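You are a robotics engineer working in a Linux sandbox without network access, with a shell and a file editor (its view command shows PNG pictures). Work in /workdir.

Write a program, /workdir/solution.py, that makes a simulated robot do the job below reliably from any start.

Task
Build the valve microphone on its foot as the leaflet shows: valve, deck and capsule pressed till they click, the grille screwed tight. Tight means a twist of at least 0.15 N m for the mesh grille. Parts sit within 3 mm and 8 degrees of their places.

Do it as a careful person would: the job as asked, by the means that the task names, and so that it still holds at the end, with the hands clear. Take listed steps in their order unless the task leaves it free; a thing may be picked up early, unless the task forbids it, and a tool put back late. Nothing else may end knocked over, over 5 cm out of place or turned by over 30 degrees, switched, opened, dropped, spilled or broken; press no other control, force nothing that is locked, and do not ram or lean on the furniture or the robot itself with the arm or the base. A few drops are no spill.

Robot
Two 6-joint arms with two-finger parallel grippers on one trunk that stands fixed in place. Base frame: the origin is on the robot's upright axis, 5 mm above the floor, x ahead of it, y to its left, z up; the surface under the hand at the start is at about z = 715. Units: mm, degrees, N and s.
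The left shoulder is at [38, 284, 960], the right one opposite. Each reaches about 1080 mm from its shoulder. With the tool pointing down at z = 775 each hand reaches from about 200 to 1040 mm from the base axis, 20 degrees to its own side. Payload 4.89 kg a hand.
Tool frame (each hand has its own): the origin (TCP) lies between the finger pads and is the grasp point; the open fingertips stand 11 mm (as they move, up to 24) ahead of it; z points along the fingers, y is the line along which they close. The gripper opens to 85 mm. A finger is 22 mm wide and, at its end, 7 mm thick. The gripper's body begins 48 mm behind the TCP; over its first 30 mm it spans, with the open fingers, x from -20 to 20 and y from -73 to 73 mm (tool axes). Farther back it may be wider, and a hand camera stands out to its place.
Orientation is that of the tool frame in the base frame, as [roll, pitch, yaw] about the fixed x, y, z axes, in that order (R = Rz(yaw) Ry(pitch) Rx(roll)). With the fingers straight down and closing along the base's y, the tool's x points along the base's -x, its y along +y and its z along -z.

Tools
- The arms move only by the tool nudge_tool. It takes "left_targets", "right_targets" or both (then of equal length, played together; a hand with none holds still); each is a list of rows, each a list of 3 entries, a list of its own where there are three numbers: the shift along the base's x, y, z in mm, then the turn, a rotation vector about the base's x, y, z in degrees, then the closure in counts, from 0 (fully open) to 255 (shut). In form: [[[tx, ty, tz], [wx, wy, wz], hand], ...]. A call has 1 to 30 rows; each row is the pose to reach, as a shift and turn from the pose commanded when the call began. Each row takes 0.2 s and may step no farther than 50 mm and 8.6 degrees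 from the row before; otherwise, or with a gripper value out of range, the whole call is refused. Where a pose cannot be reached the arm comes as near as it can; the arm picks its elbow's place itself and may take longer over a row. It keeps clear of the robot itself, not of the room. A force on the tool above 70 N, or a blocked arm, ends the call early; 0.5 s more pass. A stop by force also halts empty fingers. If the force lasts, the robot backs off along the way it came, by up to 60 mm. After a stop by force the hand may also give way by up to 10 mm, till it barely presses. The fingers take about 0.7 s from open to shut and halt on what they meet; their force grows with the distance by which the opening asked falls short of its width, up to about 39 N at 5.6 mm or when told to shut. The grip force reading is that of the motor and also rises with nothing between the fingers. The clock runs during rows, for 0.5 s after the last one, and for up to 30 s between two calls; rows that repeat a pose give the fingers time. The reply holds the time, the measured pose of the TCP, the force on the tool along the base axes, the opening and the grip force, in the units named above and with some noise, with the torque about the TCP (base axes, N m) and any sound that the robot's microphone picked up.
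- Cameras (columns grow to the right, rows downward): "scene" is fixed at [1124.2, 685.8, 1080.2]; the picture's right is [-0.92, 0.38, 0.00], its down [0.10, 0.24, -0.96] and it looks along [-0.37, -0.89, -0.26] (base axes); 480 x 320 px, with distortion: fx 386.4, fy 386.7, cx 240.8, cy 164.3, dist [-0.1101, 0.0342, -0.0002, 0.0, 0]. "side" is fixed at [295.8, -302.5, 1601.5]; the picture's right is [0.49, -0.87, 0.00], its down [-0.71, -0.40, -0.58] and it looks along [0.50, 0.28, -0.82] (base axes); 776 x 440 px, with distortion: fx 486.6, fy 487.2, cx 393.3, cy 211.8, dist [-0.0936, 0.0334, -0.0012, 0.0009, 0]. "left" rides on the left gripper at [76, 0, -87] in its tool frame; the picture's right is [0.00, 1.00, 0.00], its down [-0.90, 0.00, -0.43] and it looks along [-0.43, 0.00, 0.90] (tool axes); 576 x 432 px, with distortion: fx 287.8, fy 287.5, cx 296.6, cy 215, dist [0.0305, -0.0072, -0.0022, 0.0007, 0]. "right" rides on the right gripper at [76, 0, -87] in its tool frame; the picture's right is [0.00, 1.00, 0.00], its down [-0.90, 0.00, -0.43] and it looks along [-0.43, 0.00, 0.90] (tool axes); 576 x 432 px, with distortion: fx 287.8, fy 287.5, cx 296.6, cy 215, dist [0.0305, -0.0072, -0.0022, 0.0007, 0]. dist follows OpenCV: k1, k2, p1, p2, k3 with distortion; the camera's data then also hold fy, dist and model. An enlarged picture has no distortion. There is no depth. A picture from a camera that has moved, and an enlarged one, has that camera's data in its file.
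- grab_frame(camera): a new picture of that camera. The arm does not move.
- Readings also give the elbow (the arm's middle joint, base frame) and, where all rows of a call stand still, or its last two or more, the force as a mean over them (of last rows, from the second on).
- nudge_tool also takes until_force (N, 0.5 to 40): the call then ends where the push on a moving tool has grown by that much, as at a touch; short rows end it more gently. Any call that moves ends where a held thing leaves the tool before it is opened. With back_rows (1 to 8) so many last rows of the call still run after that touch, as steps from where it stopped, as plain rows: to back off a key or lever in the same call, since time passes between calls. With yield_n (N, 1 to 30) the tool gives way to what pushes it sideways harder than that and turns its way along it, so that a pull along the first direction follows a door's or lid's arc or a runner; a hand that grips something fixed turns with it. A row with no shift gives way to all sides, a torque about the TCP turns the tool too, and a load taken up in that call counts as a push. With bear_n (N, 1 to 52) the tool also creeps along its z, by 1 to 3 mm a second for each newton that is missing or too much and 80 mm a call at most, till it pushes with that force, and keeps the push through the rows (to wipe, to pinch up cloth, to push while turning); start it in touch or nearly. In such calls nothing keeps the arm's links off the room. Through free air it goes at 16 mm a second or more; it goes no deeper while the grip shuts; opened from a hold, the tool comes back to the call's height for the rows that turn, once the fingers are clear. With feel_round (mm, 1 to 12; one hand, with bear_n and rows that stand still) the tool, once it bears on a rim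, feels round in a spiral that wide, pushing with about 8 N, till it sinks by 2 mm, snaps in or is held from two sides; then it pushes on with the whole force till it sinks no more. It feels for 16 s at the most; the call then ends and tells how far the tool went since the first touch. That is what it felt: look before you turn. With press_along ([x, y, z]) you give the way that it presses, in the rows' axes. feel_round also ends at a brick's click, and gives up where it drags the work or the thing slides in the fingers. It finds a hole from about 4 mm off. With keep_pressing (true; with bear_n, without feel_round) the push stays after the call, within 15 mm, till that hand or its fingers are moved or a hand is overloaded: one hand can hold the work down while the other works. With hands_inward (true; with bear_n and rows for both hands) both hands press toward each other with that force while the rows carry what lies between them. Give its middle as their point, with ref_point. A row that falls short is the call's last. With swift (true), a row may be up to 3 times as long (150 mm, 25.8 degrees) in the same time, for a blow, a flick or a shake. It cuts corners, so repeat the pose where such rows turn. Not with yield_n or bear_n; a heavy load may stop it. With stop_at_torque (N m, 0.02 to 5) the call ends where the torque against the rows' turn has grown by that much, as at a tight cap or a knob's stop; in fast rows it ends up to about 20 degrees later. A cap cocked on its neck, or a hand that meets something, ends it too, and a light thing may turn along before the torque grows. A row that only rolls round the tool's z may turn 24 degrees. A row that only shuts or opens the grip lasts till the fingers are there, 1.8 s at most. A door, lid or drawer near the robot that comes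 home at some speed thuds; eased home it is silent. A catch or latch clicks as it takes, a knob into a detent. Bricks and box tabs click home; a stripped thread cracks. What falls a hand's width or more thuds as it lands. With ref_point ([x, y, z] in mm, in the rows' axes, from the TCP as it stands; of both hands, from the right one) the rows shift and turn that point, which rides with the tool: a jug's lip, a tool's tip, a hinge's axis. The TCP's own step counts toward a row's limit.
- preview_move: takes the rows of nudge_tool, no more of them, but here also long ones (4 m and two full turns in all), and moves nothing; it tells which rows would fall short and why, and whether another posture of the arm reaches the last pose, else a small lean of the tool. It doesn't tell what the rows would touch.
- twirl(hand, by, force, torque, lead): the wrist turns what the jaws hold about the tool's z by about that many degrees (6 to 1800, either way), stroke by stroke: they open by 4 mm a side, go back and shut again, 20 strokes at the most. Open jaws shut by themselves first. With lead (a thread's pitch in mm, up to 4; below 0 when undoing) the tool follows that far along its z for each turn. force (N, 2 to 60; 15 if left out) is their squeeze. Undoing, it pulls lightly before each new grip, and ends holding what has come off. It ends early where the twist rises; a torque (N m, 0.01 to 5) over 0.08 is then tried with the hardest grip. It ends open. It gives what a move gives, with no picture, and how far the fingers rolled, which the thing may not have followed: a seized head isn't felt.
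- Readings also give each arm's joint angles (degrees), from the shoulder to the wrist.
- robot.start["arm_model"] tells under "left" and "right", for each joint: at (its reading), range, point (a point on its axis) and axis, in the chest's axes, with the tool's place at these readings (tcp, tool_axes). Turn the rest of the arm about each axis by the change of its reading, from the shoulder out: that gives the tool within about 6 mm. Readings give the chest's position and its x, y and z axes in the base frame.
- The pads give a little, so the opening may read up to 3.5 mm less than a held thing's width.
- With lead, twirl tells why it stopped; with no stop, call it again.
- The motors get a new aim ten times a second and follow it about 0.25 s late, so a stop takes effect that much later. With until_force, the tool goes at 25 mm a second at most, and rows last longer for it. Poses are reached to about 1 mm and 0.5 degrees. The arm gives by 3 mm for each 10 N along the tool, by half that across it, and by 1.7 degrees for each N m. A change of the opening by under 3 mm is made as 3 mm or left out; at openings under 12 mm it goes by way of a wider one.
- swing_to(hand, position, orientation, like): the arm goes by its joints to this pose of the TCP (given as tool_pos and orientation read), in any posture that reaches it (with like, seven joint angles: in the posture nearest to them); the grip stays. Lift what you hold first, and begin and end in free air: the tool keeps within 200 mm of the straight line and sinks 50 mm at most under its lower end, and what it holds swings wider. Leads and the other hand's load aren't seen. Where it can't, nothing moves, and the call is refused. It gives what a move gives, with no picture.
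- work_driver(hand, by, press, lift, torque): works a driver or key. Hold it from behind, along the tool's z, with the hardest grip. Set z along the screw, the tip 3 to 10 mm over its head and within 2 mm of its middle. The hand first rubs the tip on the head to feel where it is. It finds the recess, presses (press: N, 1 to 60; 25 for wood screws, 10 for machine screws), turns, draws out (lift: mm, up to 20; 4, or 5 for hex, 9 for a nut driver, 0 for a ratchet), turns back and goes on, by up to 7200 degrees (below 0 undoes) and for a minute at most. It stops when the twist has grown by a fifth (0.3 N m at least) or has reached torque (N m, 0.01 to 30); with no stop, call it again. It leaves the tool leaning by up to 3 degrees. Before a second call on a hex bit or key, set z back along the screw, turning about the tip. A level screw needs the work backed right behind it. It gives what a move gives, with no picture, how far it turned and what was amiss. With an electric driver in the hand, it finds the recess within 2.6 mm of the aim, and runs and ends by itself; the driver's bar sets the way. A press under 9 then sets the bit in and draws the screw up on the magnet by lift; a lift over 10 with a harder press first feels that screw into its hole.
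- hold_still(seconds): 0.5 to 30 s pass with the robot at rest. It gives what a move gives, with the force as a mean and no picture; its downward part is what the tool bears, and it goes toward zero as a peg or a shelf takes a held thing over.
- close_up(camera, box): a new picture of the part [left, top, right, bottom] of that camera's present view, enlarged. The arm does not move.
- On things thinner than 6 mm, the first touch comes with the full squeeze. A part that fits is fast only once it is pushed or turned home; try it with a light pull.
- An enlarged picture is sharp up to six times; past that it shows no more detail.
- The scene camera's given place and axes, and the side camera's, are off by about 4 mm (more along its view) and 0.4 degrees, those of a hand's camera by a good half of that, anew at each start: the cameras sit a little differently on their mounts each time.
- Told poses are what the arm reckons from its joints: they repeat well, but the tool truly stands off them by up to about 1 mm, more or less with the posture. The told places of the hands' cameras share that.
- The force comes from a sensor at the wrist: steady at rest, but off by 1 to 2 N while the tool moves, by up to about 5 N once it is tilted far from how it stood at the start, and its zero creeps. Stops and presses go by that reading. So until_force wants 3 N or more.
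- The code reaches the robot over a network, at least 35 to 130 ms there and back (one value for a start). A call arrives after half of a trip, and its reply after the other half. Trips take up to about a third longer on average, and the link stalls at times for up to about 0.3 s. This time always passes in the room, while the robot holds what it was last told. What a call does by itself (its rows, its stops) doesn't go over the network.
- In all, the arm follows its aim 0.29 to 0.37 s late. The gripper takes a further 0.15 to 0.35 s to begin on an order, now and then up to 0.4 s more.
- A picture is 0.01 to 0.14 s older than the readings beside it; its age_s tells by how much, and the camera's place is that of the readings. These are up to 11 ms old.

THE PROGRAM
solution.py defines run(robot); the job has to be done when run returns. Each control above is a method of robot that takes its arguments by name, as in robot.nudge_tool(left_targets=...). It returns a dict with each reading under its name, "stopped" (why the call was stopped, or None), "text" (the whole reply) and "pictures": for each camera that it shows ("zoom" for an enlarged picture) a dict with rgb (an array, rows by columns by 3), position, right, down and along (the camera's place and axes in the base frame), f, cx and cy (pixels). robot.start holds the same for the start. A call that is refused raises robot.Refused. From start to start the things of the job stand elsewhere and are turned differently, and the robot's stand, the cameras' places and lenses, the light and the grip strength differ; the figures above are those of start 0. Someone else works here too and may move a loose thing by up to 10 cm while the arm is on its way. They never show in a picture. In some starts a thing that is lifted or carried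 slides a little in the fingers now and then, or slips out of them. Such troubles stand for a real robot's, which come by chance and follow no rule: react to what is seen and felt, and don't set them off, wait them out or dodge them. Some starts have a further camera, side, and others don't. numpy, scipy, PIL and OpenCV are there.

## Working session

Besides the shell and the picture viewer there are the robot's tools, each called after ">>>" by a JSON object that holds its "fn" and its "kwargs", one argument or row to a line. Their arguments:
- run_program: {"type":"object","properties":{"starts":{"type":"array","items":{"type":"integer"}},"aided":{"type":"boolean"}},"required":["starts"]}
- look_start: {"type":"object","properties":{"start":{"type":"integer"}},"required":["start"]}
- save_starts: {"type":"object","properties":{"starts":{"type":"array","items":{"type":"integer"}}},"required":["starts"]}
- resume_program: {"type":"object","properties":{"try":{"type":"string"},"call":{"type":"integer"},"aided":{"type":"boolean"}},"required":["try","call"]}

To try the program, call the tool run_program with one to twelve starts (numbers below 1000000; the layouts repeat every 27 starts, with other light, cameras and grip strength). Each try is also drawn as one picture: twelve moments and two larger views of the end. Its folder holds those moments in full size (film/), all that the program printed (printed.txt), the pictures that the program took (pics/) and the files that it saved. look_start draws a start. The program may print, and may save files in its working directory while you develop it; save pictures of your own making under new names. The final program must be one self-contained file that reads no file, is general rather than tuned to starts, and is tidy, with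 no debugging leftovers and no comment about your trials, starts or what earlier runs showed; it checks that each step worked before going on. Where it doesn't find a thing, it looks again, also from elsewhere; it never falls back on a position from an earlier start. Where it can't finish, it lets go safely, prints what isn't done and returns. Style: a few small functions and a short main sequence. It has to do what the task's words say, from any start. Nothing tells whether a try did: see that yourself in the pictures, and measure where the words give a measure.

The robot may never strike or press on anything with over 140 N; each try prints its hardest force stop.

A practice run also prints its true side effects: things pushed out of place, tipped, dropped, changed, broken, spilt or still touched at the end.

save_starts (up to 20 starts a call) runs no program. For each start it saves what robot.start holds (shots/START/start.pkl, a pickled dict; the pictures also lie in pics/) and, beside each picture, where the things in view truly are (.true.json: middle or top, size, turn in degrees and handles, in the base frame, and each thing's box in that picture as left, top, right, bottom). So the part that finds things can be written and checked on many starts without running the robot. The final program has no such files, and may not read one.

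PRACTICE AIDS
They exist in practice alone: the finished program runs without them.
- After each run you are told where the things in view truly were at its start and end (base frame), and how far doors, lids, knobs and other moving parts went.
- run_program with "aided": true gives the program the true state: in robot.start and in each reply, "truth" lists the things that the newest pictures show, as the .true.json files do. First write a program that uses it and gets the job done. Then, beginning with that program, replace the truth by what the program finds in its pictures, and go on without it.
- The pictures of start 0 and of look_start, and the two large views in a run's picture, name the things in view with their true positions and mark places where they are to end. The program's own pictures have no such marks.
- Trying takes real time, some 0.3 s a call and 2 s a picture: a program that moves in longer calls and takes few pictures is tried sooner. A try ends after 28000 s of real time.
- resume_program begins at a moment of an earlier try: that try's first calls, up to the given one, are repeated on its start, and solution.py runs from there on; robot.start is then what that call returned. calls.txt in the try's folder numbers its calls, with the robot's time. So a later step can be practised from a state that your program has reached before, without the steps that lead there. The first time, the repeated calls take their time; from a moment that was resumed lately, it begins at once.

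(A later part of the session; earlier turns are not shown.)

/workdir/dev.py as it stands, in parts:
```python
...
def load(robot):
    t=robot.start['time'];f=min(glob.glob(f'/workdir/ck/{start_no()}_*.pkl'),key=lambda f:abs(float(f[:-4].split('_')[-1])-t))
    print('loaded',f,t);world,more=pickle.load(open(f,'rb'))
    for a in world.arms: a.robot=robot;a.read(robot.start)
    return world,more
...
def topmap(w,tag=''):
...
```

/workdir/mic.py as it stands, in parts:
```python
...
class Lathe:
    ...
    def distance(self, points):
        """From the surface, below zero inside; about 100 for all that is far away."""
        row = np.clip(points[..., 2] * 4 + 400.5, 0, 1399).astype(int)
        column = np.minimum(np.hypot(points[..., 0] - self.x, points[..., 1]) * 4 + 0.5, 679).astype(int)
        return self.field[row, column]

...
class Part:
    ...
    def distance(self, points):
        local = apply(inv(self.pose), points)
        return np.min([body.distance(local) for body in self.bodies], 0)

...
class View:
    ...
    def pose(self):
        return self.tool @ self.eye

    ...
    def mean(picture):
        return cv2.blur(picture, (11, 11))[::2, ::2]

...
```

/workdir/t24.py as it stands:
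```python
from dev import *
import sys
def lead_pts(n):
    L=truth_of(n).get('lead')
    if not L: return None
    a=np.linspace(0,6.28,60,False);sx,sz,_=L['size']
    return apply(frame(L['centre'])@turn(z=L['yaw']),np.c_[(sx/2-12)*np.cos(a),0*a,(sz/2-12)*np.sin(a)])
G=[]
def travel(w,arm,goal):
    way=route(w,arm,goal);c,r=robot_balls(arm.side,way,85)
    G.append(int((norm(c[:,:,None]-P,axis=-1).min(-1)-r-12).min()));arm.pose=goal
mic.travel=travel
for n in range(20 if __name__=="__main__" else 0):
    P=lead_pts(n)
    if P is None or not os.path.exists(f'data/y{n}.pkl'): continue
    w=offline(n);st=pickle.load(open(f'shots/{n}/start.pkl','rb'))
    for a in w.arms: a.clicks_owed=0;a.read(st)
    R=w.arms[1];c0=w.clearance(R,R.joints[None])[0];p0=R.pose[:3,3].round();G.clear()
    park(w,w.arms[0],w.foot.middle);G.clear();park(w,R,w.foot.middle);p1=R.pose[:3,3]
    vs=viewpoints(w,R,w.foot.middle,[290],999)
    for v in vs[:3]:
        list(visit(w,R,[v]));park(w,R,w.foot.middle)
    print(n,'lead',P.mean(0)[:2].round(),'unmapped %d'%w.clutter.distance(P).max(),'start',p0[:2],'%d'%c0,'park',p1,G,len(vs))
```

```bash
cd /workdir && cat src/p9_job.py
```

```text
# ---------------------------------------------------------------- handling the parts

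def examine(world, arm, part):
    """Measure a loose part from close by; gives it as it is, and the views."""
    others = world.others(part)
    arm.open_to(85)
    views = (views_of(world, arm, part.middle, part.reach + 16, (200, 260), 2, 20)
             or views_of(world, arm, part.middle, part.reach + 16, (330, 400), 2, 12))
    fits = []
    for start in both_ways(part):
        swivels = [shift(*start.middle) @ turn(z=angle) @ shift(*-start.middle) for angle in (0, -5, 5)]
        fit = best([slide(placed(start, swivel @ start.pose), views, grid(18, 1.2), others) for swivel in swivels], 1)[0]
        fit.swell = 0
        locate(fit, views, [4, 4, 3, 3, 3, 0.01, 1], fit.pose[:3, :3], others, 85, slack=5, reaches=(1.3, 0.8, 0.5, 0.3))
        fits += both_ways(fit)
    part = max((slide(fit, views, hiders=others) for fit in fits), key=lambda fit: fit.evidence)
    if abs(part.pose[2, 2]) > 0.999:
        upright = turn(*np.degrees(np.cross(part.pose[:3, 2], UP)) * np.sign(part.pose[2, 2]))
        part.pose = shift(*part.middle) @ upright @ shift(*-part.middle) @ part.pose
    spread = [1, 1, 1, sway(part), sway(part), 0.01, 0.5]
    if locate(part, views, spread, part.pose[:3, :3], others, 85) < 0.38 or abs(part.swell) > 3:
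        raise Lost('the %s is not where it was' % part.name)
    if part.name == 'card':
        part = keyed(part, views, others)
    else:
        part.pose, part.spin_known = part.pose @ turn(z=bearing(part.pose[2, :3])), False
    world.parts[part.name] = part
    return part, views


def both_ways(part):
    return [part, placed(part, part.pose @ end_for_end(part))]


def sway(part):
    """By how many degrees a loose part's axis may be off: not at all if it stands squarely."""
    return 0.01 if abs(part.pose[2, 2]) > 0.9999 else 0.5


def keyed(part, views, hiders=()):
    """The part, turned so that its two holes lie as the views show them."""
    part = spun(part, views, hiders, 2)
    locate(part, views, [0.5, 0.5, 0.5, sway(part), sway(part), 4, 0.01], part.pose[:3, :3], hiders)
    part.spin_known = True
    return part


def pick(world, arm, part, grip, views, final):
    """Take the part with this grip, after a last look, and lift it."""
    arm.opening = min(grip.width + OPENING, 85)
    arm.open_to(arm.opening)
    travel(world, arm, part.pose @ grip.pose @ shift(z=-STANDOFF))
    last, others = arm.look(part.middle, part.reach + 10), world.others(part)
    spread = [1, 1, 1, sway(part), sway(part), 2 if part.name == 'card' else 0.01, 0.7]
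    if locate(copy.copy(part), [last], spread, part.pose[:3, :3], others, arm.width, slack=2) < 0.33:
        raise Lost('the %s has been moved' % part.name)
    locate(part, views + [last], spread, part.pose[:3, :3], others, arm.width)
    arm.go(part.pose @ grip.pose @ shift(z=-25), until_force=8)
    arm.go(part.pose @ grip.pose, mm=2.5, until_force=6)
    held = inv(arm.pose) @ part.pose
    held[1, 3] -= apply(held, grip.pose[None, :3, 3] * UP)[0, 1]
    arm.open_to(grip.width - 8 if part.name == 'foam' else 0)
    if abs(arm.width + 2 - grip.width) > 4.5 and part.name != 'foam':
        raise Lost('the fingers missed the %s' % part.name)
    part.pose = arm.pose @ held
    world.uses[grip.kind] += 1
    if final:
        check_hold(arm, part, spin=0.01, swell=0.5)
    arm.part, arm.held = part, inv(arm.pose) @ part.pose
    lift(world, arm)
    arm.clicks_owed = int(part.name in CLICKING)


def lift(world, arm):
    """Raise the held part till it is free; let go if it holds fast."""
    name = arm.part.name
    if arm.move(shift(z=headroom(world, arm.part, arm.part.pose)) @ arm.pose, mm=5, until_force=6)['stopped']:
        let_go(arm)
        arm.clicks_owed = 0
        raise Lost('the %s does not come free' % name)


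def check_hold(arm, part, spin=2, swell=0.1):
    """See how the part now sits between the fingers; of the squeezed foam, only that it is there."""
    views, fit = [arm.look(part.middle, part.reach + 9)], copy.copy(part)
    if part.name == 'foam':
        support = hue_share(part, views)
    else:
        across, axis, slid = arm.pose[:3, 1], part.pose[:3, 2], copy.copy(part)
        axes = Rotation.from_matrix(np.c_[np.cross(across, axis), across, axis]).as_matrix()
        spin = spin if part.name == 'card' else 0.01
        support = locate(fit, views, [0.6, 0.5, 0.6, 0.1, 1, spin, swell], axes, width=arm.width, slack=1.5)
        rival = locate(slid, views, [2, 0.5, 5, 0.3, 6, spin, swell], axes, width=arm.width, slack=9,
                       reaches=(2, 1.3, 0.8, 0.5, 0.3, 0.2))
        if rival > support + 0.06 + 0.015 * norm(difference(fit.pose, slid.pose)[1]):
            fit, support = slid, rival
    if support < 0.28:
        raise Lost('the %s does not sit in the fingers as it should' % part.name)
    part.pose, part.swell, arm.held = fit.pose, fit.swell, inv(arm.pose) @ fit.pose


def let_go(arm):
    """Open the fingers a little and draw them back."""
    arm.part = None
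    arm.open_to(arm.opening)
    arm.go(arm.pose @ shift(z=-STANDOFF), mm=15)


def best_turn(world, arm, goals):
    """Of these poses for the held part, the one with the most room for the arm."""
    rise = headroom(world, arm.part, goals[0])
    poses = np.array(goals) @ inv(arm.held)
    costs = awkwardness(world, arm, poses, arm.width + 2, rise) + outlook(world, arm.part, np.array(goals))
    if costs.min() >= NEVER:
        raise NoWay('the %s cannot be put there with this grip' % arm.part.name)
    return goals[np.argmin(costs + 0.2 * norm(poses[:, :3, 0] - arm.pose[:3, 0], axis=1))]


def set_down(world, arm):
    """Put the held part on a free spot: upright if the grip allows, else on its side."""
    part, pads_level = arm.part, turn(z=-bearing(arm.held[2 if abs(arm.held[2, 2]) < 0.7 else 0, :3]))
    for tilts in (*rests(part), (180,)):
        with contextlib.suppress(NoWay):
            goal = best_turn(world, arm, np.vstack([spins(stand) for stand in stands(world, arm, part, tilts)]) @ pads_level)
            travel(world, arm, shift(z=45) @ goal @ inv(arm.held))
            arm.move(shift(z=8) @ goal @ inv(arm.held), mm=5, until_force=4)
            arm.move(shift(z=-8) @ goal @ inv(arm.held), mm=1.5, until_force=3)
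            return let_go(arm)
    raise NoWay('there is no place to put the %s down' % part.name)


def show_underside(world, arm):
    """Let the other hand's camera find the holes under the held deck."""
    viewer, deck = world.partner(arm), arm.part
    poses = [frame((x, 30 * arm.side + y, world.table + z)) @ turn(z=-yaw * arm.side) @ turn(y=-tilt) @ DOWN
             for z in (230, 280) for y in (0, 100) for x in (560, 480) for yaw, tilt in ((90, 60), (70, 70))]
    poses = [pose for pose in poses if world.clearance(arm, joints_for(arm.side, pose[None]))[0] > 30]
    for _ in visit(world, arm, poses):
        spots = viewpoints(world, viewer, deck.middle, (260, 310), 999, (50, 60, 70, 80), (0,), 25)
        spots.sort(key=lambda pose: unit((pose @ viewer.eye)[:3, 3] - deck.middle) @ deck.pose[:3, 2])
        for _ in visit(world, viewer, spots[:6:2]):
            views, fit = [viewer.look(deck.middle, deck.reach + 14)], copy.copy(deck)
            if locate(fit, views, [4, 4, 4, 1, 1, 0.01, 0.5], fit.pose[:3, :3], slack=9) > 0.35:
                spin = turn(z=difference(deck.pose, keyed(fit, views).pose)[1] @ deck.pose[:3, 2])
                arm.held, deck.spin_known = arm.held @ spin, True
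                return park(world, viewer, world.foot.middle)
        park(world, viewer, world.foot.middle)
    raise Trouble('the holes under the deck were not seen')


def plan_fetch(world, arms, part, reluctance):
    """The arm and the grip to take the part with, and whether it can be built in with that grip."""
    options = [(0, world.builder, None)] + [
        (reluctance * (k + 1) + 10 * (arm is not world.builder), arm, tilts)
        for k, tilts in enumerate(rests(part)) for arm in arms if k == 0 or part.pose[2, 2] < 0.5]
    cost, chosen = np.inf, (None, None, False)
    for extra, arm, tilts in options:
        if arm in arms and extra < cost:
            grip = plan_grasp(world, arm, part, stands(world, arm, part, tilts) if tilts else seats(world, part))
            if grip and grip.cost + extra < cost:
                cost, chosen = grip.cost + extra, (arm, grip, not tilts)
    return chosen


def fetch(world, name, may_clear=True):
    """End with the part in the building hand, held so that it can be built in; turn or pass it over if need be."""
    for reluctance in (25, 30, 40, 60, 120, 240):
        armless = copy.copy(world)
        armless.arms = []
        arm, _, _ = plan_fetch(armless, [world.builder, world.partner(world.builder)], world.parts[name], reluctance)
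        if not arm:
            if may_clear and make_room(world, world.parts[name]):
                continue
            break
        park(world, world.partner(arm), world.parts[name].middle)
        part, views = examine(world, arm, world.parts[name])
        _, grip, final = plan_fetch(world, [arm], part, reluctance)
        if grip:
            pick(world, arm, part, grip, views, final)
            if final:
                return
            set_down(world, arm)
    raise Lost('the %s cannot be gripped where it seems to be' % name)


def make_room(world, part):
    """Move the loose part that lies nearest to this one to a free spot; tells whether any was in the way."""
    gap, name = min([(part.distance(apply(other.pose, other.rim)).min(), other.name)
                     for other in world.others(part) if other.name in SEATS], default=(NEVER, None))
    if gap < 50:
        fetch(world, name, may_clear=False)
        set_down(world, world.builder)
    return gap < 50


# ---------------------------------------------------------------- building

# How far above its seat a part may stand before it is pressed or screwed home.
PROUD = collections.defaultdict(float, valve=7.3, deck=2.5, capsule=2.5, grille=6.5, foam=35)
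CLICK_FORCES, GENTLE_FORCES = (12, 20, 28, 36, 44) + (52,) * 10, (7,)
TOLERANCE, TIGHT, STROKE_STEP = 2.5, 0.15, 8


def check_foot(world, arm):
    """Measure the foot from where the hand stands; tells whether it is still in its place."""
    foot = copy.copy(world.foot)
    foot.pose = shift(z=world.level(foot.middle[None])[0] - foot.pose[2, 3]) @ foot.pose
    views = [arm.look(foot.pose[:3, 3] + UP * 0.45 * foot.height, 0.9 * foot.reach)]
    there = locate(foot, views, [2, 2, 0.15, 0.01, 0.01, 2, 0.3], hiders=[arm.part], width=arm.width, slack=6,
                   reaches=(1.3, 0.8, 0.5, 0.3, 0.2)) > 0.45
    if there:
        world.parts['foot'] = foot
    return there


def lower(world, arm, spin, wary):
    """Bring the held part over its seat and down, if wary only with the foot in sight; tells whether it got there."""
    name, proud = arm.part.name, max(PROUD[arm.part.name], TOLERANCE)
    height, guided = np.array(SEATS[name]) * world.size
    goals = [pose for seat in seats(world, arm.part) for pose in spins(seat)[::HALF_TURN if name in KEYED else 1]]
    seat = turn(z=spin) @ inv(world.foot.pose) @ best_turn(world, arm, goals)

    def tool(above):
        return world.foot.pose @ shift(z=above) @ seat @ inv(arm.held)
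    travel(world, arm, tool(world.foot.height - height + 20))
    for above in sorted({world.foot.height + 12, guided + 6}, reverse=True):
        arm.ease(tool(above - height), until_force=5)
        check_hold(arm, arm.part)
        if not check_foot(world, arm) and wary:
            return False
    arm.go(tool(guided - height + 3))
    arm.move(tool(proud - 7.5 if name == 'foam' else -6), mm=2.5, until_force=4)
    for feel in (0, 0, 1.5, 2.5):
        if arm.pose[2, 3] > tool(proud)[2, 3]:
            if feel:
                arm.bear([arm.pose] * 3, 9, feel_round=feel)
            arm.move(shift(z=tool(-12)[2, 3] - arm.pose[2, 3]) @ arm.pose, mm=2.5, until_force=17 if name == 'valve' else 9)
    *aside, above = (arm.pose - tool(0))[:3, 3]
    return -4.5 < above < proud and norm(aside) < 4


def insert(world, arm):
    """Put the held part on the foot and let go of it."""
    part = arm.part
    for attempt, spin in enumerate((0, 0, 4, -4)):
        if lower(world, arm, spin, wary=not attempt):
            break
        lift(world, arm)
        if not attempt:
            seek_foot(world, arm)
    else:
        raise Trouble('the %s does not go into its place' % part.name)
    let_go(arm)
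    if not check_seat(world, arm, part, PROUD[part.name] + TOLERANCE):
        raise Trouble('the %s sits askew' % part.name)


def above_seat(world, part):
    """How far above its seat the part stands; NEVER unless it is upright on the foot's axis."""
    offsets = [inv(seat @ shift(z=part.height / 2)) @ part.pose @ shift(z=part.height / 2) for seat in seats(world, part)]
    return min(abs(o[2, 3]) if norm(o[:2, 3]) < 3 and o[2, 2] > 0.99 else NEVER for o in offsets)


def check_seat(world, arm, part, allowed):
    """Tell whether a part on the foot stands at most so far above its seat; if it seems not to, look from more sides."""
    views, heights = [arm.look(part.middle, part.reach + 20)], np.outer(np.arange(-PROUD[part.name] - 4, 8, 0.7), UP)
    for doubt in (1, 0):
        if not doubt:
            views += views_of(world, arm, part.middle, part.reach + 20, (220, 280), 2, 20)
        fit = slide(part, views, heights, [world.foot])
        support = locate(fit, views, [0.5, 0.5, 3, 0.5, 0.5, 0.01, 0.2], hiders=[world.foot], width=arm.width, slack=2)
        if support > 0.3 + 0.1 * doubt and above_seat(world, fit) < allowed - doubt:
            break
    if support <= 0.3:
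        raise Lost('the %s is not on the foot' % part.name)
    part.pose = fit.pose
    return above_seat(world, part) < allowed


def push(arm, goal, forces):
    """Push down along the upright line through the goal, harder and then rocking, till it clicks; then ease off."""
    for k, force in enumerate(forces):
        rock = 0.25 * max(k - 6, 0) * turn(z=90 * k)[:3, 0]
        arm.bear([shift(*rock + UP * (arm.pose - goal)[2, 3]) @ goal] * 10, force)
        if arm.clicks_owed <= 0 or (goal - arm.pose)[2, 3] > 10:
            break
    arm.bear([arm.pose] * 10, 5)


def press(world, arm, part, forces):
    """Push on the part's top with the shut fingers."""
    top = SEATS[part.name][0] * part.size + part.height
    options = [(3 * cost + extra, pose) for *tilt, cost in TILTS[:9]
               for poses in [spins(world.foot.pose) @ pads_at(top + 1, 0, *tilt)]
               for pose, extra in zip(poses, awkwardness(world, arm, poses, 0, 40, [part.name], back=0)
                                      + 0.2 * norm(poses[:, :3, 0] - arm.pose[:3, 0], axis=1))]
    cost, goal = min(options, key=lambda option: option[0])
    if cost >= NEVER:
        raise NoWay('there is no room to press the %s' % part.name)
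    arm.open_to(0)
    travel(world, arm, shift(z=PROUD[part.name] + 20) @ goal)
    arm.move(shift(z=-8) @ goal, mm=2.5, until_force=4)
    push(arm, goal, forces)
    arm.go(shift(z=35) @ goal, mm=10)
    arm.open_to(60)


def plan_stroke(world, arm, grille):
    """The tool poses of as long a clockwise stroke on the grille's upper end as the arm can make."""
    axis, width = seats(world, grille)[0], 2 * grille.radius
    axis[:2, 3] = grille.pose[:2, 3]
    for *tilt, _ in TILTS:
        poses = axis @ np.array([turn(z=-angle) for angle in range(0, 600, STROKE_STEP)]) @ pads_at(34 * grille.size, width, *tilt)
        free = awkwardness(world, arm, poses, 85 - OPENING, 5, [grille.name]) < 15
        runs = [[pose for pose, _ in run] for usable, run in itertools.groupby(zip(poses, free), lambda pair: pair[1])
                if usable]
        if runs and len(max(runs, key=len)) > 7:
            return max(runs, key=len)[:30]
    raise NoWay('there is no room to turn the grille')


def strokes(world, arm, grille, degrees):
    """Set the open hand round the grille, again and again, to turn it so far clockwise; yields each stroke's poses."""
    stroke = plan_stroke(world, arm, grille)[::np.sign(degrees)]
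    arm.open_to(85)
    travel(world, arm, stroke[0] @ shift(z=-STANDOFF))
    for _ in range(0, abs(degrees), STROKE_STEP * (len(stroke) - 1)):
        reached = np.argmin([norm(difference(arm.pose, pose)[1]) for pose in stroke])
        unhindered(arm.follow(shift(z=12) @ stroke[reached::-1]))
        arm.go(stroke[0], mm=4, until_force=6)
        yield shift(z=(arm.pose - stroke[0])[2, 3] - 1) @ stroke


@contextlib.contextmanager
def pinching(arm, grille, squeeze=85):
    """Hold the grille for a while, with the opening so much under its width."""
    arm.opening = 85
    arm.open_to(2 * grille.radius - squeeze)
    if abs(arm.width + 2 - 2 * grille.radius) > 4.5:
        raise Lost('the fingers missed the grille')
    yield
    arm.open_to(85)


def tighten(arm, grille, stroke):
    """Turn on in small steps till the twist at rest is well above what is asked; tells whether it got there."""
    twists, zero = [0], arm.torque[2]
    with pinching(arm, grille):
        for pose in (pose for pair in zip(stroke, stroke[1:8]) for pose in between(*pair, degrees=1.2)):
            unhindered(arm.bear([pose] * 3, 16))
            twists.append(arm.torque[2] - zero)
            if min(twists[-10:]) > 1.5 * TIGHT or twists[-1] > 2.5 * TIGHT:
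                return True
    return False


def run_down(arm, grille, stroke):
    """One stroke with a light hold, which does not pry the deck loose; tells whether the twist has risen."""
    with pinching(arm, grille, 3.5):
        return arm.bear(stroke[1:], 7, stop_at_torque=0.08)['stopped']


def screw(world, arm, grille):
    """Run the grille down and tighten it, always bearing down: else the deck lifts, or the foot turns along."""
    snug = False
    for stroke in strokes(world, arm, grille, 3200):
        tight = snug and tighten(arm, grille, stroke)
        snug = not snug and run_down(arm, grille, stroke)
        if tight or arm.clicks_owed > 0:
            break
    let_go(arm)
    if arm.clicks_owed > 0:
        reseat_deck(world, arm, grille)
        raise Trouble('the deck came loose under the grille')
    if not tight:
        raise Trouble('the grille does not get tight')


def reseat_deck(world, arm, grille):
    """Undo the grille and push the deck home with it; the deck does not click while the thread holds."""
    for stroke in strokes(world, arm, grille, -1400):
        with pinching(arm, grille):
            arm.bear(stroke[1:], 12)
    with pinching(arm, grille):
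        push(arm, arm.pose, CLICK_FORCES[:6])
    let_go(arm)
    if arm.clicks_owed > 0:
        press(world, arm, grille, CLICK_FORCES[:6])


def build_in(world, name):
    """Do one step of the leaflet."""
    arm = world.builder
    if name not in world.parts:
        raise Lost('the %s has not been found' % name)
    if above_seat(world, world.parts[name]) >= PROUD[name] + TOLERANCE:
        fetch(world, name)
        if name == 'deck':
            show_underside(world, arm)
        park(world, world.partner(arm), world.foot.middle)
        insert(world, arm)
    part = world.parts[name]
    if name == 'grille':
        screw(world, arm, part)
    elif arm.clicks_owed > 0 or above_seat(world, part) >= TOLERANCE:
        press(world, arm, part, CLICK_FORCES if name in CLICKING else GENTLE_FORCES)
    if not check_seat(world, arm, part, TOLERANCE) or arm.clicks_owed > 0:
        raise Trouble('the %s did not go home' % name)
    world.parts['foot'] = Part('foot', world.size, world.foot.pose, (*world.foot.built, world.parts.pop(name).name))


# ---------------------------------------------------------------- the job

def empty_hands(world):
    """Put down what a hand still holds, and open it."""
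    for arm in world.arms:
        if arm.part:
            lift(world, arm)
            set_down(world, arm)
        elif arm.closure:
            let_go(arm)
        arm.open_to(85)


def insist(world, task, *names):
    """Do a task; after a mishap, free the hands, seek what was lost and begin again."""
    mishap = None
    for attempt in range(9):
        try:
            if mishap:
                empty_hands(world)
            if names and (isinstance(mishap, Lost) or attempt % 3 == 2):
                if attempt % 3 == 2:
                    seek_foot(world, world.builder)
                if not find_parts(world, names):
                    raise Lost('the %s is nowhere to be seen' % names)
            return task(world, *names)
        except Trouble as trouble:
            print('Mishap:', trouble)
            mishap = trouble
            world.mishaps += [arm.pose for arm in world.arms]
    raise mishap


def withdraw(world):
    empty_hands(world)
    for arm in world.arms if world.parts else ():
        park(world, arm, world.foot.middle)


def run(robot):
    world = World([Arm(robot, name) for name in SIDES])
    try:
        insist(world, survey)
        for name in SEATS:
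            insist(world, build_in, name)
    except Trouble as trouble:
        print('Stopped, because %s. Not built in: %s.' % (trouble, ', '.join(world.to_do)))
    with contextlib.suppress(Trouble):
        insist(world, withdraw)
```

```bash
cd /workdir && cat src/p8_grasp.py tr.py dev.py
```

```text
# ---------------------------------------------------------------- choosing grasps

# For each part: the radius that the pads hold, how near they may come to the end that lies away
# from the hand, whether that end is the part's top, and how little such a hold is liked.
HOLDS = {'can': [(10.54, 9.5, False, 0), (10.54, 14.8, False, 1), (10.54, 6, True, 1)],
         'card': [(11.8, 4.2, False, 0), (11.8, 8.5, False, 15), (19.67, 7, True, 1)],
         'valve': [(8.93, 18, False, 0), (8.93, 18, True, 1)],
         'deck': [(19.75, 2.5, False, 0), (19.75, 8, False, 10), (19.75, 13, False, 25), (19.75, 2.5, True, 1)],
         'capsule': [(14.95, 8.6, False, 0), (14.95, 13, False, 15), (14.95, 2, True, 1)],
         'ring': [(24.2, 1.4, False, 0), (24.2, 1.4, True, 0), (24.2, 5, False, 20), (24.2, 5, True, 20)],
         'tube': [(24, 50, False, 0), (24, 50, True, 0)],
         'grille': [(24.28, 14, False, 0), (24.28, 22, True, 1)],
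         'foam': [(29.47, 18, False, 0), (29.47, 24, True, 1)]}

# How the pads may lie on a part: the tool's tilt against the part's axis, where that axis crosses the
# pads (off their middle, and in from their end), and how little such a grip is liked.
TILTS = [(0, 0, 3.5, 0)] + [(sign * tilt, sign * aside, depth, cost) for tilt, aside, depth, cost in (
    (8, 2, 3.5, 1.5), (15, 3.75, 3.5, 3), (22, 5.5, 3.5, 4.5), (30, 7.5, 3.5, 6), (36, 7.5, 3.5, 7.5), (42, 7.5, 3.5, 9),
    (45, 0, 3.5, 13), (52, 7.5, 3.5, 15), (60, 0, 3.5, 20), (75, 0, 4, 25), (90, 0, 7, 30), (90, 0, 3, 35))
    for sign in (1, -1)]
BEARINGS = np.array([turn(z=angle) for angle in np.arange(0, 360, 7.5)])
HALF_TURN = len(BEARINGS) // 2
NEVER, OPENING, STANDOFF = 1000, 11, 50

Grip = collections.namedtuple('Grip', 'pose width cost kind')


def pads_at(low, width, tilt, aside, depth):
    """The tool's pose in a part's frame, with the pads' lowest point at height low."""
    height = low + 3.5 + (7.5 - abs(aside)) * abs(np.sin(np.radians(tilt)))
    return shift(z=height) @ DOWN @ turn(y=-tilt) @ shift(-aside, 0, depth - fingertip(width))


def end_for_end(part):
    return shift(z=part.height) @ turn(y=180)


def grips(part):
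    """The ways to hold the part, each at bearing zero, the best first; the last of them are by its two ends."""
    options = []
    for (radius, low, top, extra), (*tilt, cost) in itertools.product(HOLDS[part.name], TILTS):
        width = 2 * radius * part.size
        pose = (end_for_end(part) if top else turn()) @ pads_at(low * part.size, width, *tilt)
        options.append(Grip(pose, width, cost + extra, (part.name, len(options))))
    for way in (90, -90) if part.height + OPENING < 85 else ():
        pose = shift(z=part.height / 2) @ turn(x=way) @ shift(z=0.65 * part.radius - fingertip(part.height))
        options.append(Grip(pose, part.height, 50, (part.name, len(options))))
    return sorted(options, key=lambda grip: grip.cost)


def awkwardness(world, arm, poses, width, rise, ignore=(), back=STANDOFF):
    """How tight it is to grip or let go at these tool poses, and to carry straight up from there; NEVER if too tight."""
    backs = [poses @ shift(z=-z) for z in np.linspace(0, back, 4)]
    rises = [shift(z=z) @ poses for z in np.linspace(0, rise, int(rise / 25) + 2)]
    joints = joints_for(arm.side, np.array(backs + rises))
    room = np.where(np.isnan(joints).any((0, 2)), 0, 20.0)
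    for k, q in enumerate(joints):
        alive, opened = room > 1.5, k < len(backs) and width > 0
        if alive.any():
            room[alive] = np.minimum(room[alive], world.clearance(arm, q[alive], width + OPENING * opened, ignore))
    spare = np.nan_to_num(np.minimum(joints - JOINT_RANGE[0], JOINT_RANGE[1] - joints).min((0, 2)))
    lean = 1 + poses[:, 2, 2]
    failed = sum(norm((poses - pose) * (60, 60, 60, 1), axis=(1, 2)) < 40 for pose in world.mishaps)
    return np.where(room > 1.5, 40 / np.maximum(room, 1.5) + 30 / (3 + spare) + 30 * lean ** 2 + 20 * failed, NEVER)


def spins(pose):
    """The pose, turned about the vertical to all bearings."""
    return shift(*pose[:3, 3]) @ BEARINGS @ frame(axes=pose[:3, :3])


def on_foot(world, pose):
    return norm((pose - world.foot.pose)[:2, 3]) < world.foot.radius


def headroom(world, part, pose):
    """How far the part has to rise from this pose to be free."""
    lowest = apply(pose, part.rim)[:, 2].min()
    return max(45, on_foot(world, pose) * (world.foot.pose[2, 3] + world.foot.height + 20 - lowest))


def plan_grasp(world, arm, part, goals):
    """The best grip with which the arm can take the part to one of these poses, however turned; else None."""
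    chosen, outlooks = Grip(None, 0, NEVER, None), [outlook(world, part, spins(goal)) for goal in goals]
    for grip in grips(part):
        if grip.cost + 4 + np.min(outlooks) > chosen.cost:
            break
        taking = grip.cost + 3 * world.uses[grip.kind] ** 2 + awkwardness(
            world, arm, part.pose @ BEARINGS @ grip.pose, grip.width, headroom(world, part, part.pose), [part.name])
        for goal, later in zip(goals, outlooks):
            if taking.min() + later.min() + 2 > chosen.cost or (on_foot(world, goal) and abs(grip.pose[2, 2]) < 0.6):
                continue
            giving = later + awkwardness(world, arm, spins(goal) @ grip.pose, grip.width, headroom(world, part, goal),
                                         [part.name])
            keyed = part.spin_known and on_foot(world, goal)
            costs = taking + (np.minimum(giving, np.roll(giving, HALF_TURN)) if keyed else giving.min())
            if costs.min() < chosen.cost:
                chosen = grip._replace(pose=BEARINGS[costs.argmin()] @ grip.pose, cost=costs.min())
    return chosen if chosen.cost < NEVER else None


def outlook(world, part, poses):
    """How awkward it would be to take the part up again from these poses, by its top, and to set it upright."""
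    if abs(poses[0, 2, 2]) > 0.3:
        return np.zeros(len(poses))
    radius, low, *_ = np.multiply(HOLDS[part.name][0], part.size)
    poses = np.array([shift(*pose[:3, 3]) @ turn(z=bearing(pose[:3, 2])) @ turn(y=90) for pose in poses])
    ends = [turn(), end_for_end(part)][:1 + (part.name in REVERSIBLE)]
    return np.min([awkwardness(world, world.builder, poses @ end @ turn(z=spin) @ pads_at(low, 2 * radius, tilt, 0, 3.5),
                               2 * radius, 45, [part.name, *SIDES])
                   for end in ends for spin in (0, 180) for tilt in (45, -45)], 0).clip(0, 100)


def seats(world, part):
    """The poses in which the part belongs on the foot, but for a turn about its axis."""
    seat = world.foot.pose @ shift(z=SEATS[part.name][0] * part.size)
    return [seat, seat @ end_for_end(part)] if part.name in REVERSIBLE else [seat]


def free_spots(world, arm, part):
    """A few places on the bench where this arm can put the part down and the building arm has room."""
    spots = world.foot.pose[:3, 3] + grid(400, 20)
    spots = spots[[cv2.pointPolygonTest(world.ground, spot[:2].tolist(), False) > 0 for spot in spots]]
    spots[:, 2] = world.level(spots)
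    spots = spots[(world.level(spots[:, None] + grid(1, 2) * (part.reach + 6)) == spots[:, 2:]).all(1)]
    room = np.min([norm((spots - other.middle)[:, :2], axis=1) - other.reach for other in world.others(part)], 0)
    merit = np.minimum(room - part.radius, 90)
    above = np.array([shift(*spot + UP * 60) @ BEARINGS[::12] @ DOWN for spot in spots])
    for worker in {arm, world.builder}:
        joints = joints_for(worker.side, above)
        merit += np.clip(world.clearance(worker, joints, ignore=[*SIDES, *BODIES]).max(1), -20, 30)
        merit -= 0.1 * np.maximum(norm(spots - arm_base(worker.side), axis=1) - 750, 0)
    chosen = []
    for spot in spots[np.argsort(-merit)]:
        if all(norm(spot - other) > 70 for other in chosen):
            chosen.append(spot)
    return chosen[:3]


def rests(part):
    """The tilts at which the part may be put down: upright, or on its side; from there a card falls upright."""
    side = 65 if part.name == 'card' else 90
    return (0,), (side, -side)


def stands(world, arm, part, tilts):
    """Poses at free spots in which the part rests with its axis tilted by so much."""
    poses = [turn(y=tilt) @ shift(z=-part.height / 2) for tilt in tilts]
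    return [shift(*spot - UP * apply(pose, part.rim)[:, 2].min()) @ pose
            for spot in free_spots(world, arm, part) for pose in poses]
"development runner: traces mic.py, saves overlays and checkpoints"
import sys,time,traceback,os
os.environ['OPENBLAS_NUM_THREADS']='1'
from dev import *
cv2.setNumThreads(1)
S=dict(t=0,n=0,d=0,t0=time.time());LOG=None
def log(*a):
    global LOG
    LOG=LOG or open('log.txt','w');print('%4d %6.1f'%(S['n'],S['t']),' '*S['d'],*a,file=LOG,flush=True)
class Proxy:
    def __init__(s,r): s.r=r;s.start=r.start;s.Refused=r.Refused
    def __getattr__(s,k):
        f=getattr(s.r,k)
        def g(**a):
            S['n']+=1;r=f(**a);S['t']=r.get('time',S['t']);S['last']=r
            heard=re.findall('heard:.*',r['text']);opt={x:y for x,y in a.items() if x in('bear_n','until_force','feel_round','stop_at_torque')}
            if r['stopped'] or heard or 'bear_n' in a:
                h='left' if 'left_targets' in a else 'right'
                log('>',*heard,h[0],opt,r.get(h+'_tool_pos'),'F',r.get(h+'_contact_force'),'M',r.get(h+'_wrist_torque'),'w',r.get(h+'_width'),(r['stopped'] or '')[:(45 if 'changed by' in (r['stopped'] or '') else 170)])
            return r
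        return g
def brief(x):
    if isinstance(x,(Part,Arm)): return x.name
    if isinstance(x,str): return x
    if isinstance(x,Grip): return 'grip(tilt %d cost %.0f)'%(np.degrees(np.arccos(-x.pose[2,2]*.99999))*np.sign(-x.pose[2,0]+1e-9),x.cost)
    if isinstance(x,(float,bool,np.floating)): return '%.2f'%x
    return ''
def dump(w):
    if isinstance(w,World): pickle.dump(w,open('w%d.pkl'%S['n'],'wb'))
def trace(name):
    f=getattr(mic,name)
    def g(*a,**k):
        log(name,*filter(None,map(brief,a)));S['d']+=1
        if name=='set_down': dump(a[0])
        if os.path.exists('/workdir/STOP') and name==open('/workdir/STOP').read().strip(): raise RuntimeError('stop')
        try:
            r=f(*a,**k)
            if brief(r): log('=',brief(r))
            return r
        except Trouble as e:
            if not hasattr(e,'told'): e.told=1;log('!!',type(e).__name__,e);S['bad']=S.get('bad',0)+1;dump(a[0])
            raise
        finally: S['d']-=1
    setattr(mic,name,g)
_locate=mic.locate
def locate2(part,views,spread,axes=np.eye(3),hiders=(),width=None,**k):
    p0=part.pose;m0=part.middle;r=_locate(part,views,spread,axes,hiders,width,**k);who=sys._getframe(1).f_code.co_name
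    if who not in('likeliest','likely_feet'):
        for v in views[-2:]: show(v,[part],f'{who}_{part.name} {r:.2f}',hiders,width)
        log('fit#%d'%N[0],who,part.name,len(views),'%.2f'%r,(part.middle-m0)@axes,difference(p0,part.pose)[1]@axes,'sw %.2f'%part.swell)
    return r
mic.locate=locate2
def checkpoint(world,tag):
    robot=world.arms[0].robot;r=robot.hold_still(seconds=.5);os.makedirs('/workdir/ck',exist_ok=True)
    pickle.dump((world,S['n']),open(f'/workdir/ck/{start_no()}_{r["time"]}.pkl','wb'))
    log('CHECKPOINT',tag,'MB',__import__('resource').getrusage(0).ru_maxrss//1024,'real %.0f'%(time.time()-S['t0']));S.setdefault('ck',[]).append(f"{tag[:4]}@{S['n']}")
def run(robot):
    for n in 'map_bench find_foot find_parts examine pick set_down show_underside lower insert check_seat press screw fetch let_go seek_foot empty_hands reseat_deck'.split():
        if hasattr(mic,n): trace(n)
    if robot.start['time']>1: robot.start['pictures']=pickle.load(open('/workdir/shots/1/start.pkl','rb'))['pictures']
    robot=Proxy(robot);survey0,build0=mic.survey,mic.build_in
    def survey(world):
        if robot.start['time']<1: survey0(world);log(world.builder.name,world.size,{k:p.middle.round().tolist() for k,p in world.parts.items()});return
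        t=robot.start['time'];f=min(glob.glob(f'/workdir/ck/{start_no()}_*.pkl'),key=lambda f:abs(float(f[:-4].split('_')[-1])-t))
        w,S['n']=pickle.load(open(f,'rb'));world.__dict__.update(w.__dict__)
        for a in world.arms: a.robot=robot;a.__dict__.setdefault('opening',85);a.__dict__.setdefault('clicks_owed',0);a.read(robot.start)
    def build_in(world,name):
        if name in world.foot.built: return
        if os.path.exists('/workdir/CK') and S.get('name')!=name: checkpoint(world,name)
        if S.get('name')!=name: S['bad']=0
        if S['bad']>3: raise RuntimeError('too many mishaps')
        S['name']=name
        log('=====',name);S['world']=world;return build0(world,name)
    mic.survey,mic.build_in=survey,build_in
    try: mic.run(robot)
    except Exception as e: log(traceback.format_exc());print('EXC',repr(e))
    w=S.get('world');print('built',w and len(w.foot.built),'t',S['t'],'real %.0f'%(time.time()-S['t0']),*S.get('ck',[])[-2:],'MB',__import__('resource').getrusage(0).ru_maxrss//1024)
import os,re,pickle,glob,json,numpy as np,cv2
import mic
from mic import *
np.set_printoptions(suppress=True,linewidth=200,precision=2)
def start_no(): return int(re.search(r'start(\d+)',os.getcwd()).group(1))
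def short(n): return {'windscreen':'foam'}.get(n.split()[-1],n.split()[-1])
def truth_of(s):
    th={}
    for f in glob.glob(f'/workdir/shots/{s}/pics/*.true.json'):
        for t in json.load(open(f))['things']: th[short(t['name'])]=t
    f=f'/workdir/runs/008_start{s}/out.pkl'
    if os.path.exists(f):
        for k,t in pickle.load(open(f,'rb'))[0].items(): th.setdefault(short(k),t)
    return th
N=[0]
def show(view,parts,tag,hiders=(),width=None):
    im=(np.sqrt(view.rgb[...,::-1]/255)*255).astype('u1').copy()
    for p in parts:
        e=visible_edges(p,view,hiders,width)
        if len(e)==0: continue
        uv,n=view.trace(inv(view.pose)@p.pose,e)
        for q in uv: cv2.circle(im,tuple(np.round(q*16).astype(int).clip(-9999,99999).tolist()),10,(0,255,0),-1,cv2.LINE_AA,4)
    cv2.putText(im,tag,(3,14),0,.5,(0,255,255),1)
    os.makedirs('dbg',exist_ok=True);N[0]+=1;cv2.imwrite(f'dbg/{N[0]:03d}_{tag.split()[0]}.jpg',im)
def aim(arm,point,axes,distance):
    "tool pose with these axes whose camera looks at point"
    return frame(point-axes[:3,:3]@(arm.eye[:3,3]+distance*arm.eye[:3,2]),axes[:3,:3])
class Count:
    "robot proxy that knows the time of the last reply"
    def __init__(s,r): s.r=r;s.start=r.start;s.Refused=r.Refused;s.n=0
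    def __getattr__(s,k):
        f=getattr(s.r,k)
        def g(**a): s.n+=1;return f(**a)
        return g
def save(robot,world,tag,*more):
    r=robot.hold_still(seconds=.5)
    for a in world.arms: a.robot=None
    os.makedirs('/workdir/ck',exist_ok=True)
    pickle.dump((world,more),open(f'/workdir/ck/{start_no()}_{r["time"]}.pkl','wb'))
    for a in world.arms: a.robot=robot
    print('CHECKPOINT',tag,'call',robot.n,'t',r['time'],flush=True)
def load(robot):
    t=robot.start['time'];f=min(glob.glob(f'/workdir/ck/{start_no()}_*.pkl'),key=lambda f:abs(float(f[:-4].split('_')[-1])-t))
    print('loaded',f,t);world,more=pickle.load(open(f,'rb'))
    for a in world.arms: a.robot=robot;a.read(robot.start)
    return world,more
def _get(v):
    d={k:x for k,x in v.__dict__.items() if k in('rgb','matrix','tool','eye','f','centre','size')};d['rgb']=cv2.imencode('.png',v.rgb)[1];return d
def _lget(l): return l.args
def _lset(l,a): l.__dict__.update(a) if isinstance(a,dict) else l.__init__(*a)
_linit=Lathe.__init__
def _linit2(l,*a): _linit(l,*a);l.args=a
Lathe.__init__=_linit2;Lathe.__getstate__=_lget;Lathe.__setstate__=_lset
def _set(v,d): v.__dict__.update(d);v.rgb=cv2.imdecode(d['rgb'],1)
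View.__getstate__=_get;View.__setstate__=_set
def _cget(c): return {k:x for k,x in c.__dict__.items() if k!='field'}
def _cset(c,d): c.__dict__.update(d);c.field=ndimage.distance_transform_edt(~c.solid,c.CELL).astype('f4')
Clutter.__getstate__=_cget;Clutter.__setstate__=_cset
def _aget(a): return {k:x for k,x in a.__dict__.items() if k!='robot'}
Arm.__getstate__=_aget
def true_foot(T):
    v=T['valve'];return frame(v['centre'][:2]+[v['foot_top_z'][0]])@turn(z=v['yaw'])@shift(105)
def offline(n,k=None):
    w=pickle.load(open(f'/workdir/data/y{n}.pkl','rb'));m=pickle.load(open(f'/workdir/data/m{n}.pkl','rb'));w.margin=0
    for a,q in zip(w.arms,m['joints']): a.part=None;a.pose=chain(a.side,q)[0]
    w.builder=w.arms[m['k'] if k is None else k]
    w.parts={k:Part(k,p.size,p.pose) for k,p in w.parts.items()};redraw(w)
    pose, half = w.board
    w.ground = cv2.convexHull(np.float32([*apply(pose, grid(1, 2) * (*half, 0)), *(part.middle for part in w.parts.values())])[:, :2].copy())
    for part in w.others(w.foot):
        up=part.pose[2,:3];part.pose=part.pose@turn(z=np.degrees(np.arctan2(up[1], up[0])))
    return w
def blame(w,arm,q,width,ignore):
    c,r=robot_balls(arm.side,q,width);d={'floor':w.floor(c)-r,'clutter':w.clutter.distance(c)-r-6.3}
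    for p in w.parts.values():
        if p.name not in ignore: d[p.name]=p.distance(c)-r
    k=min(d,key=lambda k:d[k].min());i=d[k].argmin();return k,round(float(d[k][i]),1),int(r[i]),c[i].round().tolist()
def topmap(w,tag=''):
    h=w.clutter.solid.sum(-1)*10+w.clutter.CORNER[2]-w.table
    im=cv2.applyColorMap((h.clip(0,400)/400*255).astype('u1'),cv2.COLORMAP_JET);im[h<10]=40
    im=cv2.resize(im,None,fx=4,fy=4,interpolation=cv2.INTER_NEAREST)
    px=lambda p:tuple(((np.array(p[:2])-w.clutter.CORNER[:2]+5)*.4).astype(int)[::-1].tolist())
    if w.board: cv2.polylines(im,[np.array([px(p) for p in apply(w.board[0],grid(1,2)[[0,1,3,2]]*(*w.board[1],0))])],True,(200,200,200))
    for p in w.parts.values(): cv2.circle(im,px(p.middle),int(p.radius*.4),(255,255,255))
    im=im[::-1,::-1].copy();H,W=im.shape[:2]
    for p in w.parts.values(): u,v=px(p.middle);cv2.putText(im,p.name[:3],(W-u+6,H-v),0,.35,(0,255,255))
    for y in range(-800,801,200): u,v=px((220,y));cv2.putText(im,str(y),(W-u-10,H-v),0,.35,(255,255,255))
    for x in range(400,1300,200): u,v=px((x,680));cv2.putText(im,str(x),(W-u,H-v),0,.35,(255,255,255))
    cv2.putText(im,tag,(130,20),0,.7,(255,255,255),2);return im[:,120:-40]
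```

```bash
cd /workdir && cat solution.py; ls runs/067_start16; cat runs/067_start*/printed.txt | head -20; cat > t26.py <<'E'
from t24 import *
ims=[]
for n in (16,11,4):
    w=pickle.load(open(f'runs/067_start{n}/w.pkl','rb'));P=lead_pts(n)
    print(n,len(w.scans),P.mean(0).round(),w.clutter.distance(P).round()[::3])
    print([a.pose[:3,3].round() for a in w.arms])
    im=topmap(w,str(n));ims.append(im)
cv2.imwrite('v/top067.png',np.hstack(ims))
E
python3 t26.py
```

```text
import sys;sys.path.insert(0,'/workdir')
import os;os.environ['OPENBLAS_NUM_THREADS']='1'
from dev import *
def run(robot):
    w=World([Arm(robot,n) for n in SIDES])
    for a in w.arms: calibrate_by_pads(a)
    map_bench(w);map_towers(w)
    pickle.dump(w,open('w.pkl','wb'))
calls.txt
film
film.png
pics
printed.txt
solution.py
w.pkl
16 11 [ 397. -620. 1138.] [ 0.  0.  0. 10. 10. 14. 28. 14.  0.  0.  0.  0. 10. 30. 22. 14. 10. 10.  0.  0.]
[array([ 428., -169., 1192.]), array([ 482., -163., 1092.])]
11 11 [ 343. -483. 1140.] [ 0.  0.  0.  0. 10.  0. 10.  0.  0.  0.  0.  0. 10. 14. 36. 54. 33. 14.  0.  0.]
[array([ 108.,  -97., 1197.]), array([ 400.,  -50., 1100.])]
4 10 [ 376. -654. 1132.] [ 0.  0.  0.  0.  0.  0.  0.  0.  0.  0.  0.  0.  0.  0.  0. 20. 10.  0.  0.  0.]
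[array([  98., -127., 1170.]), array([ 480.,  -50., 1100.])]
```

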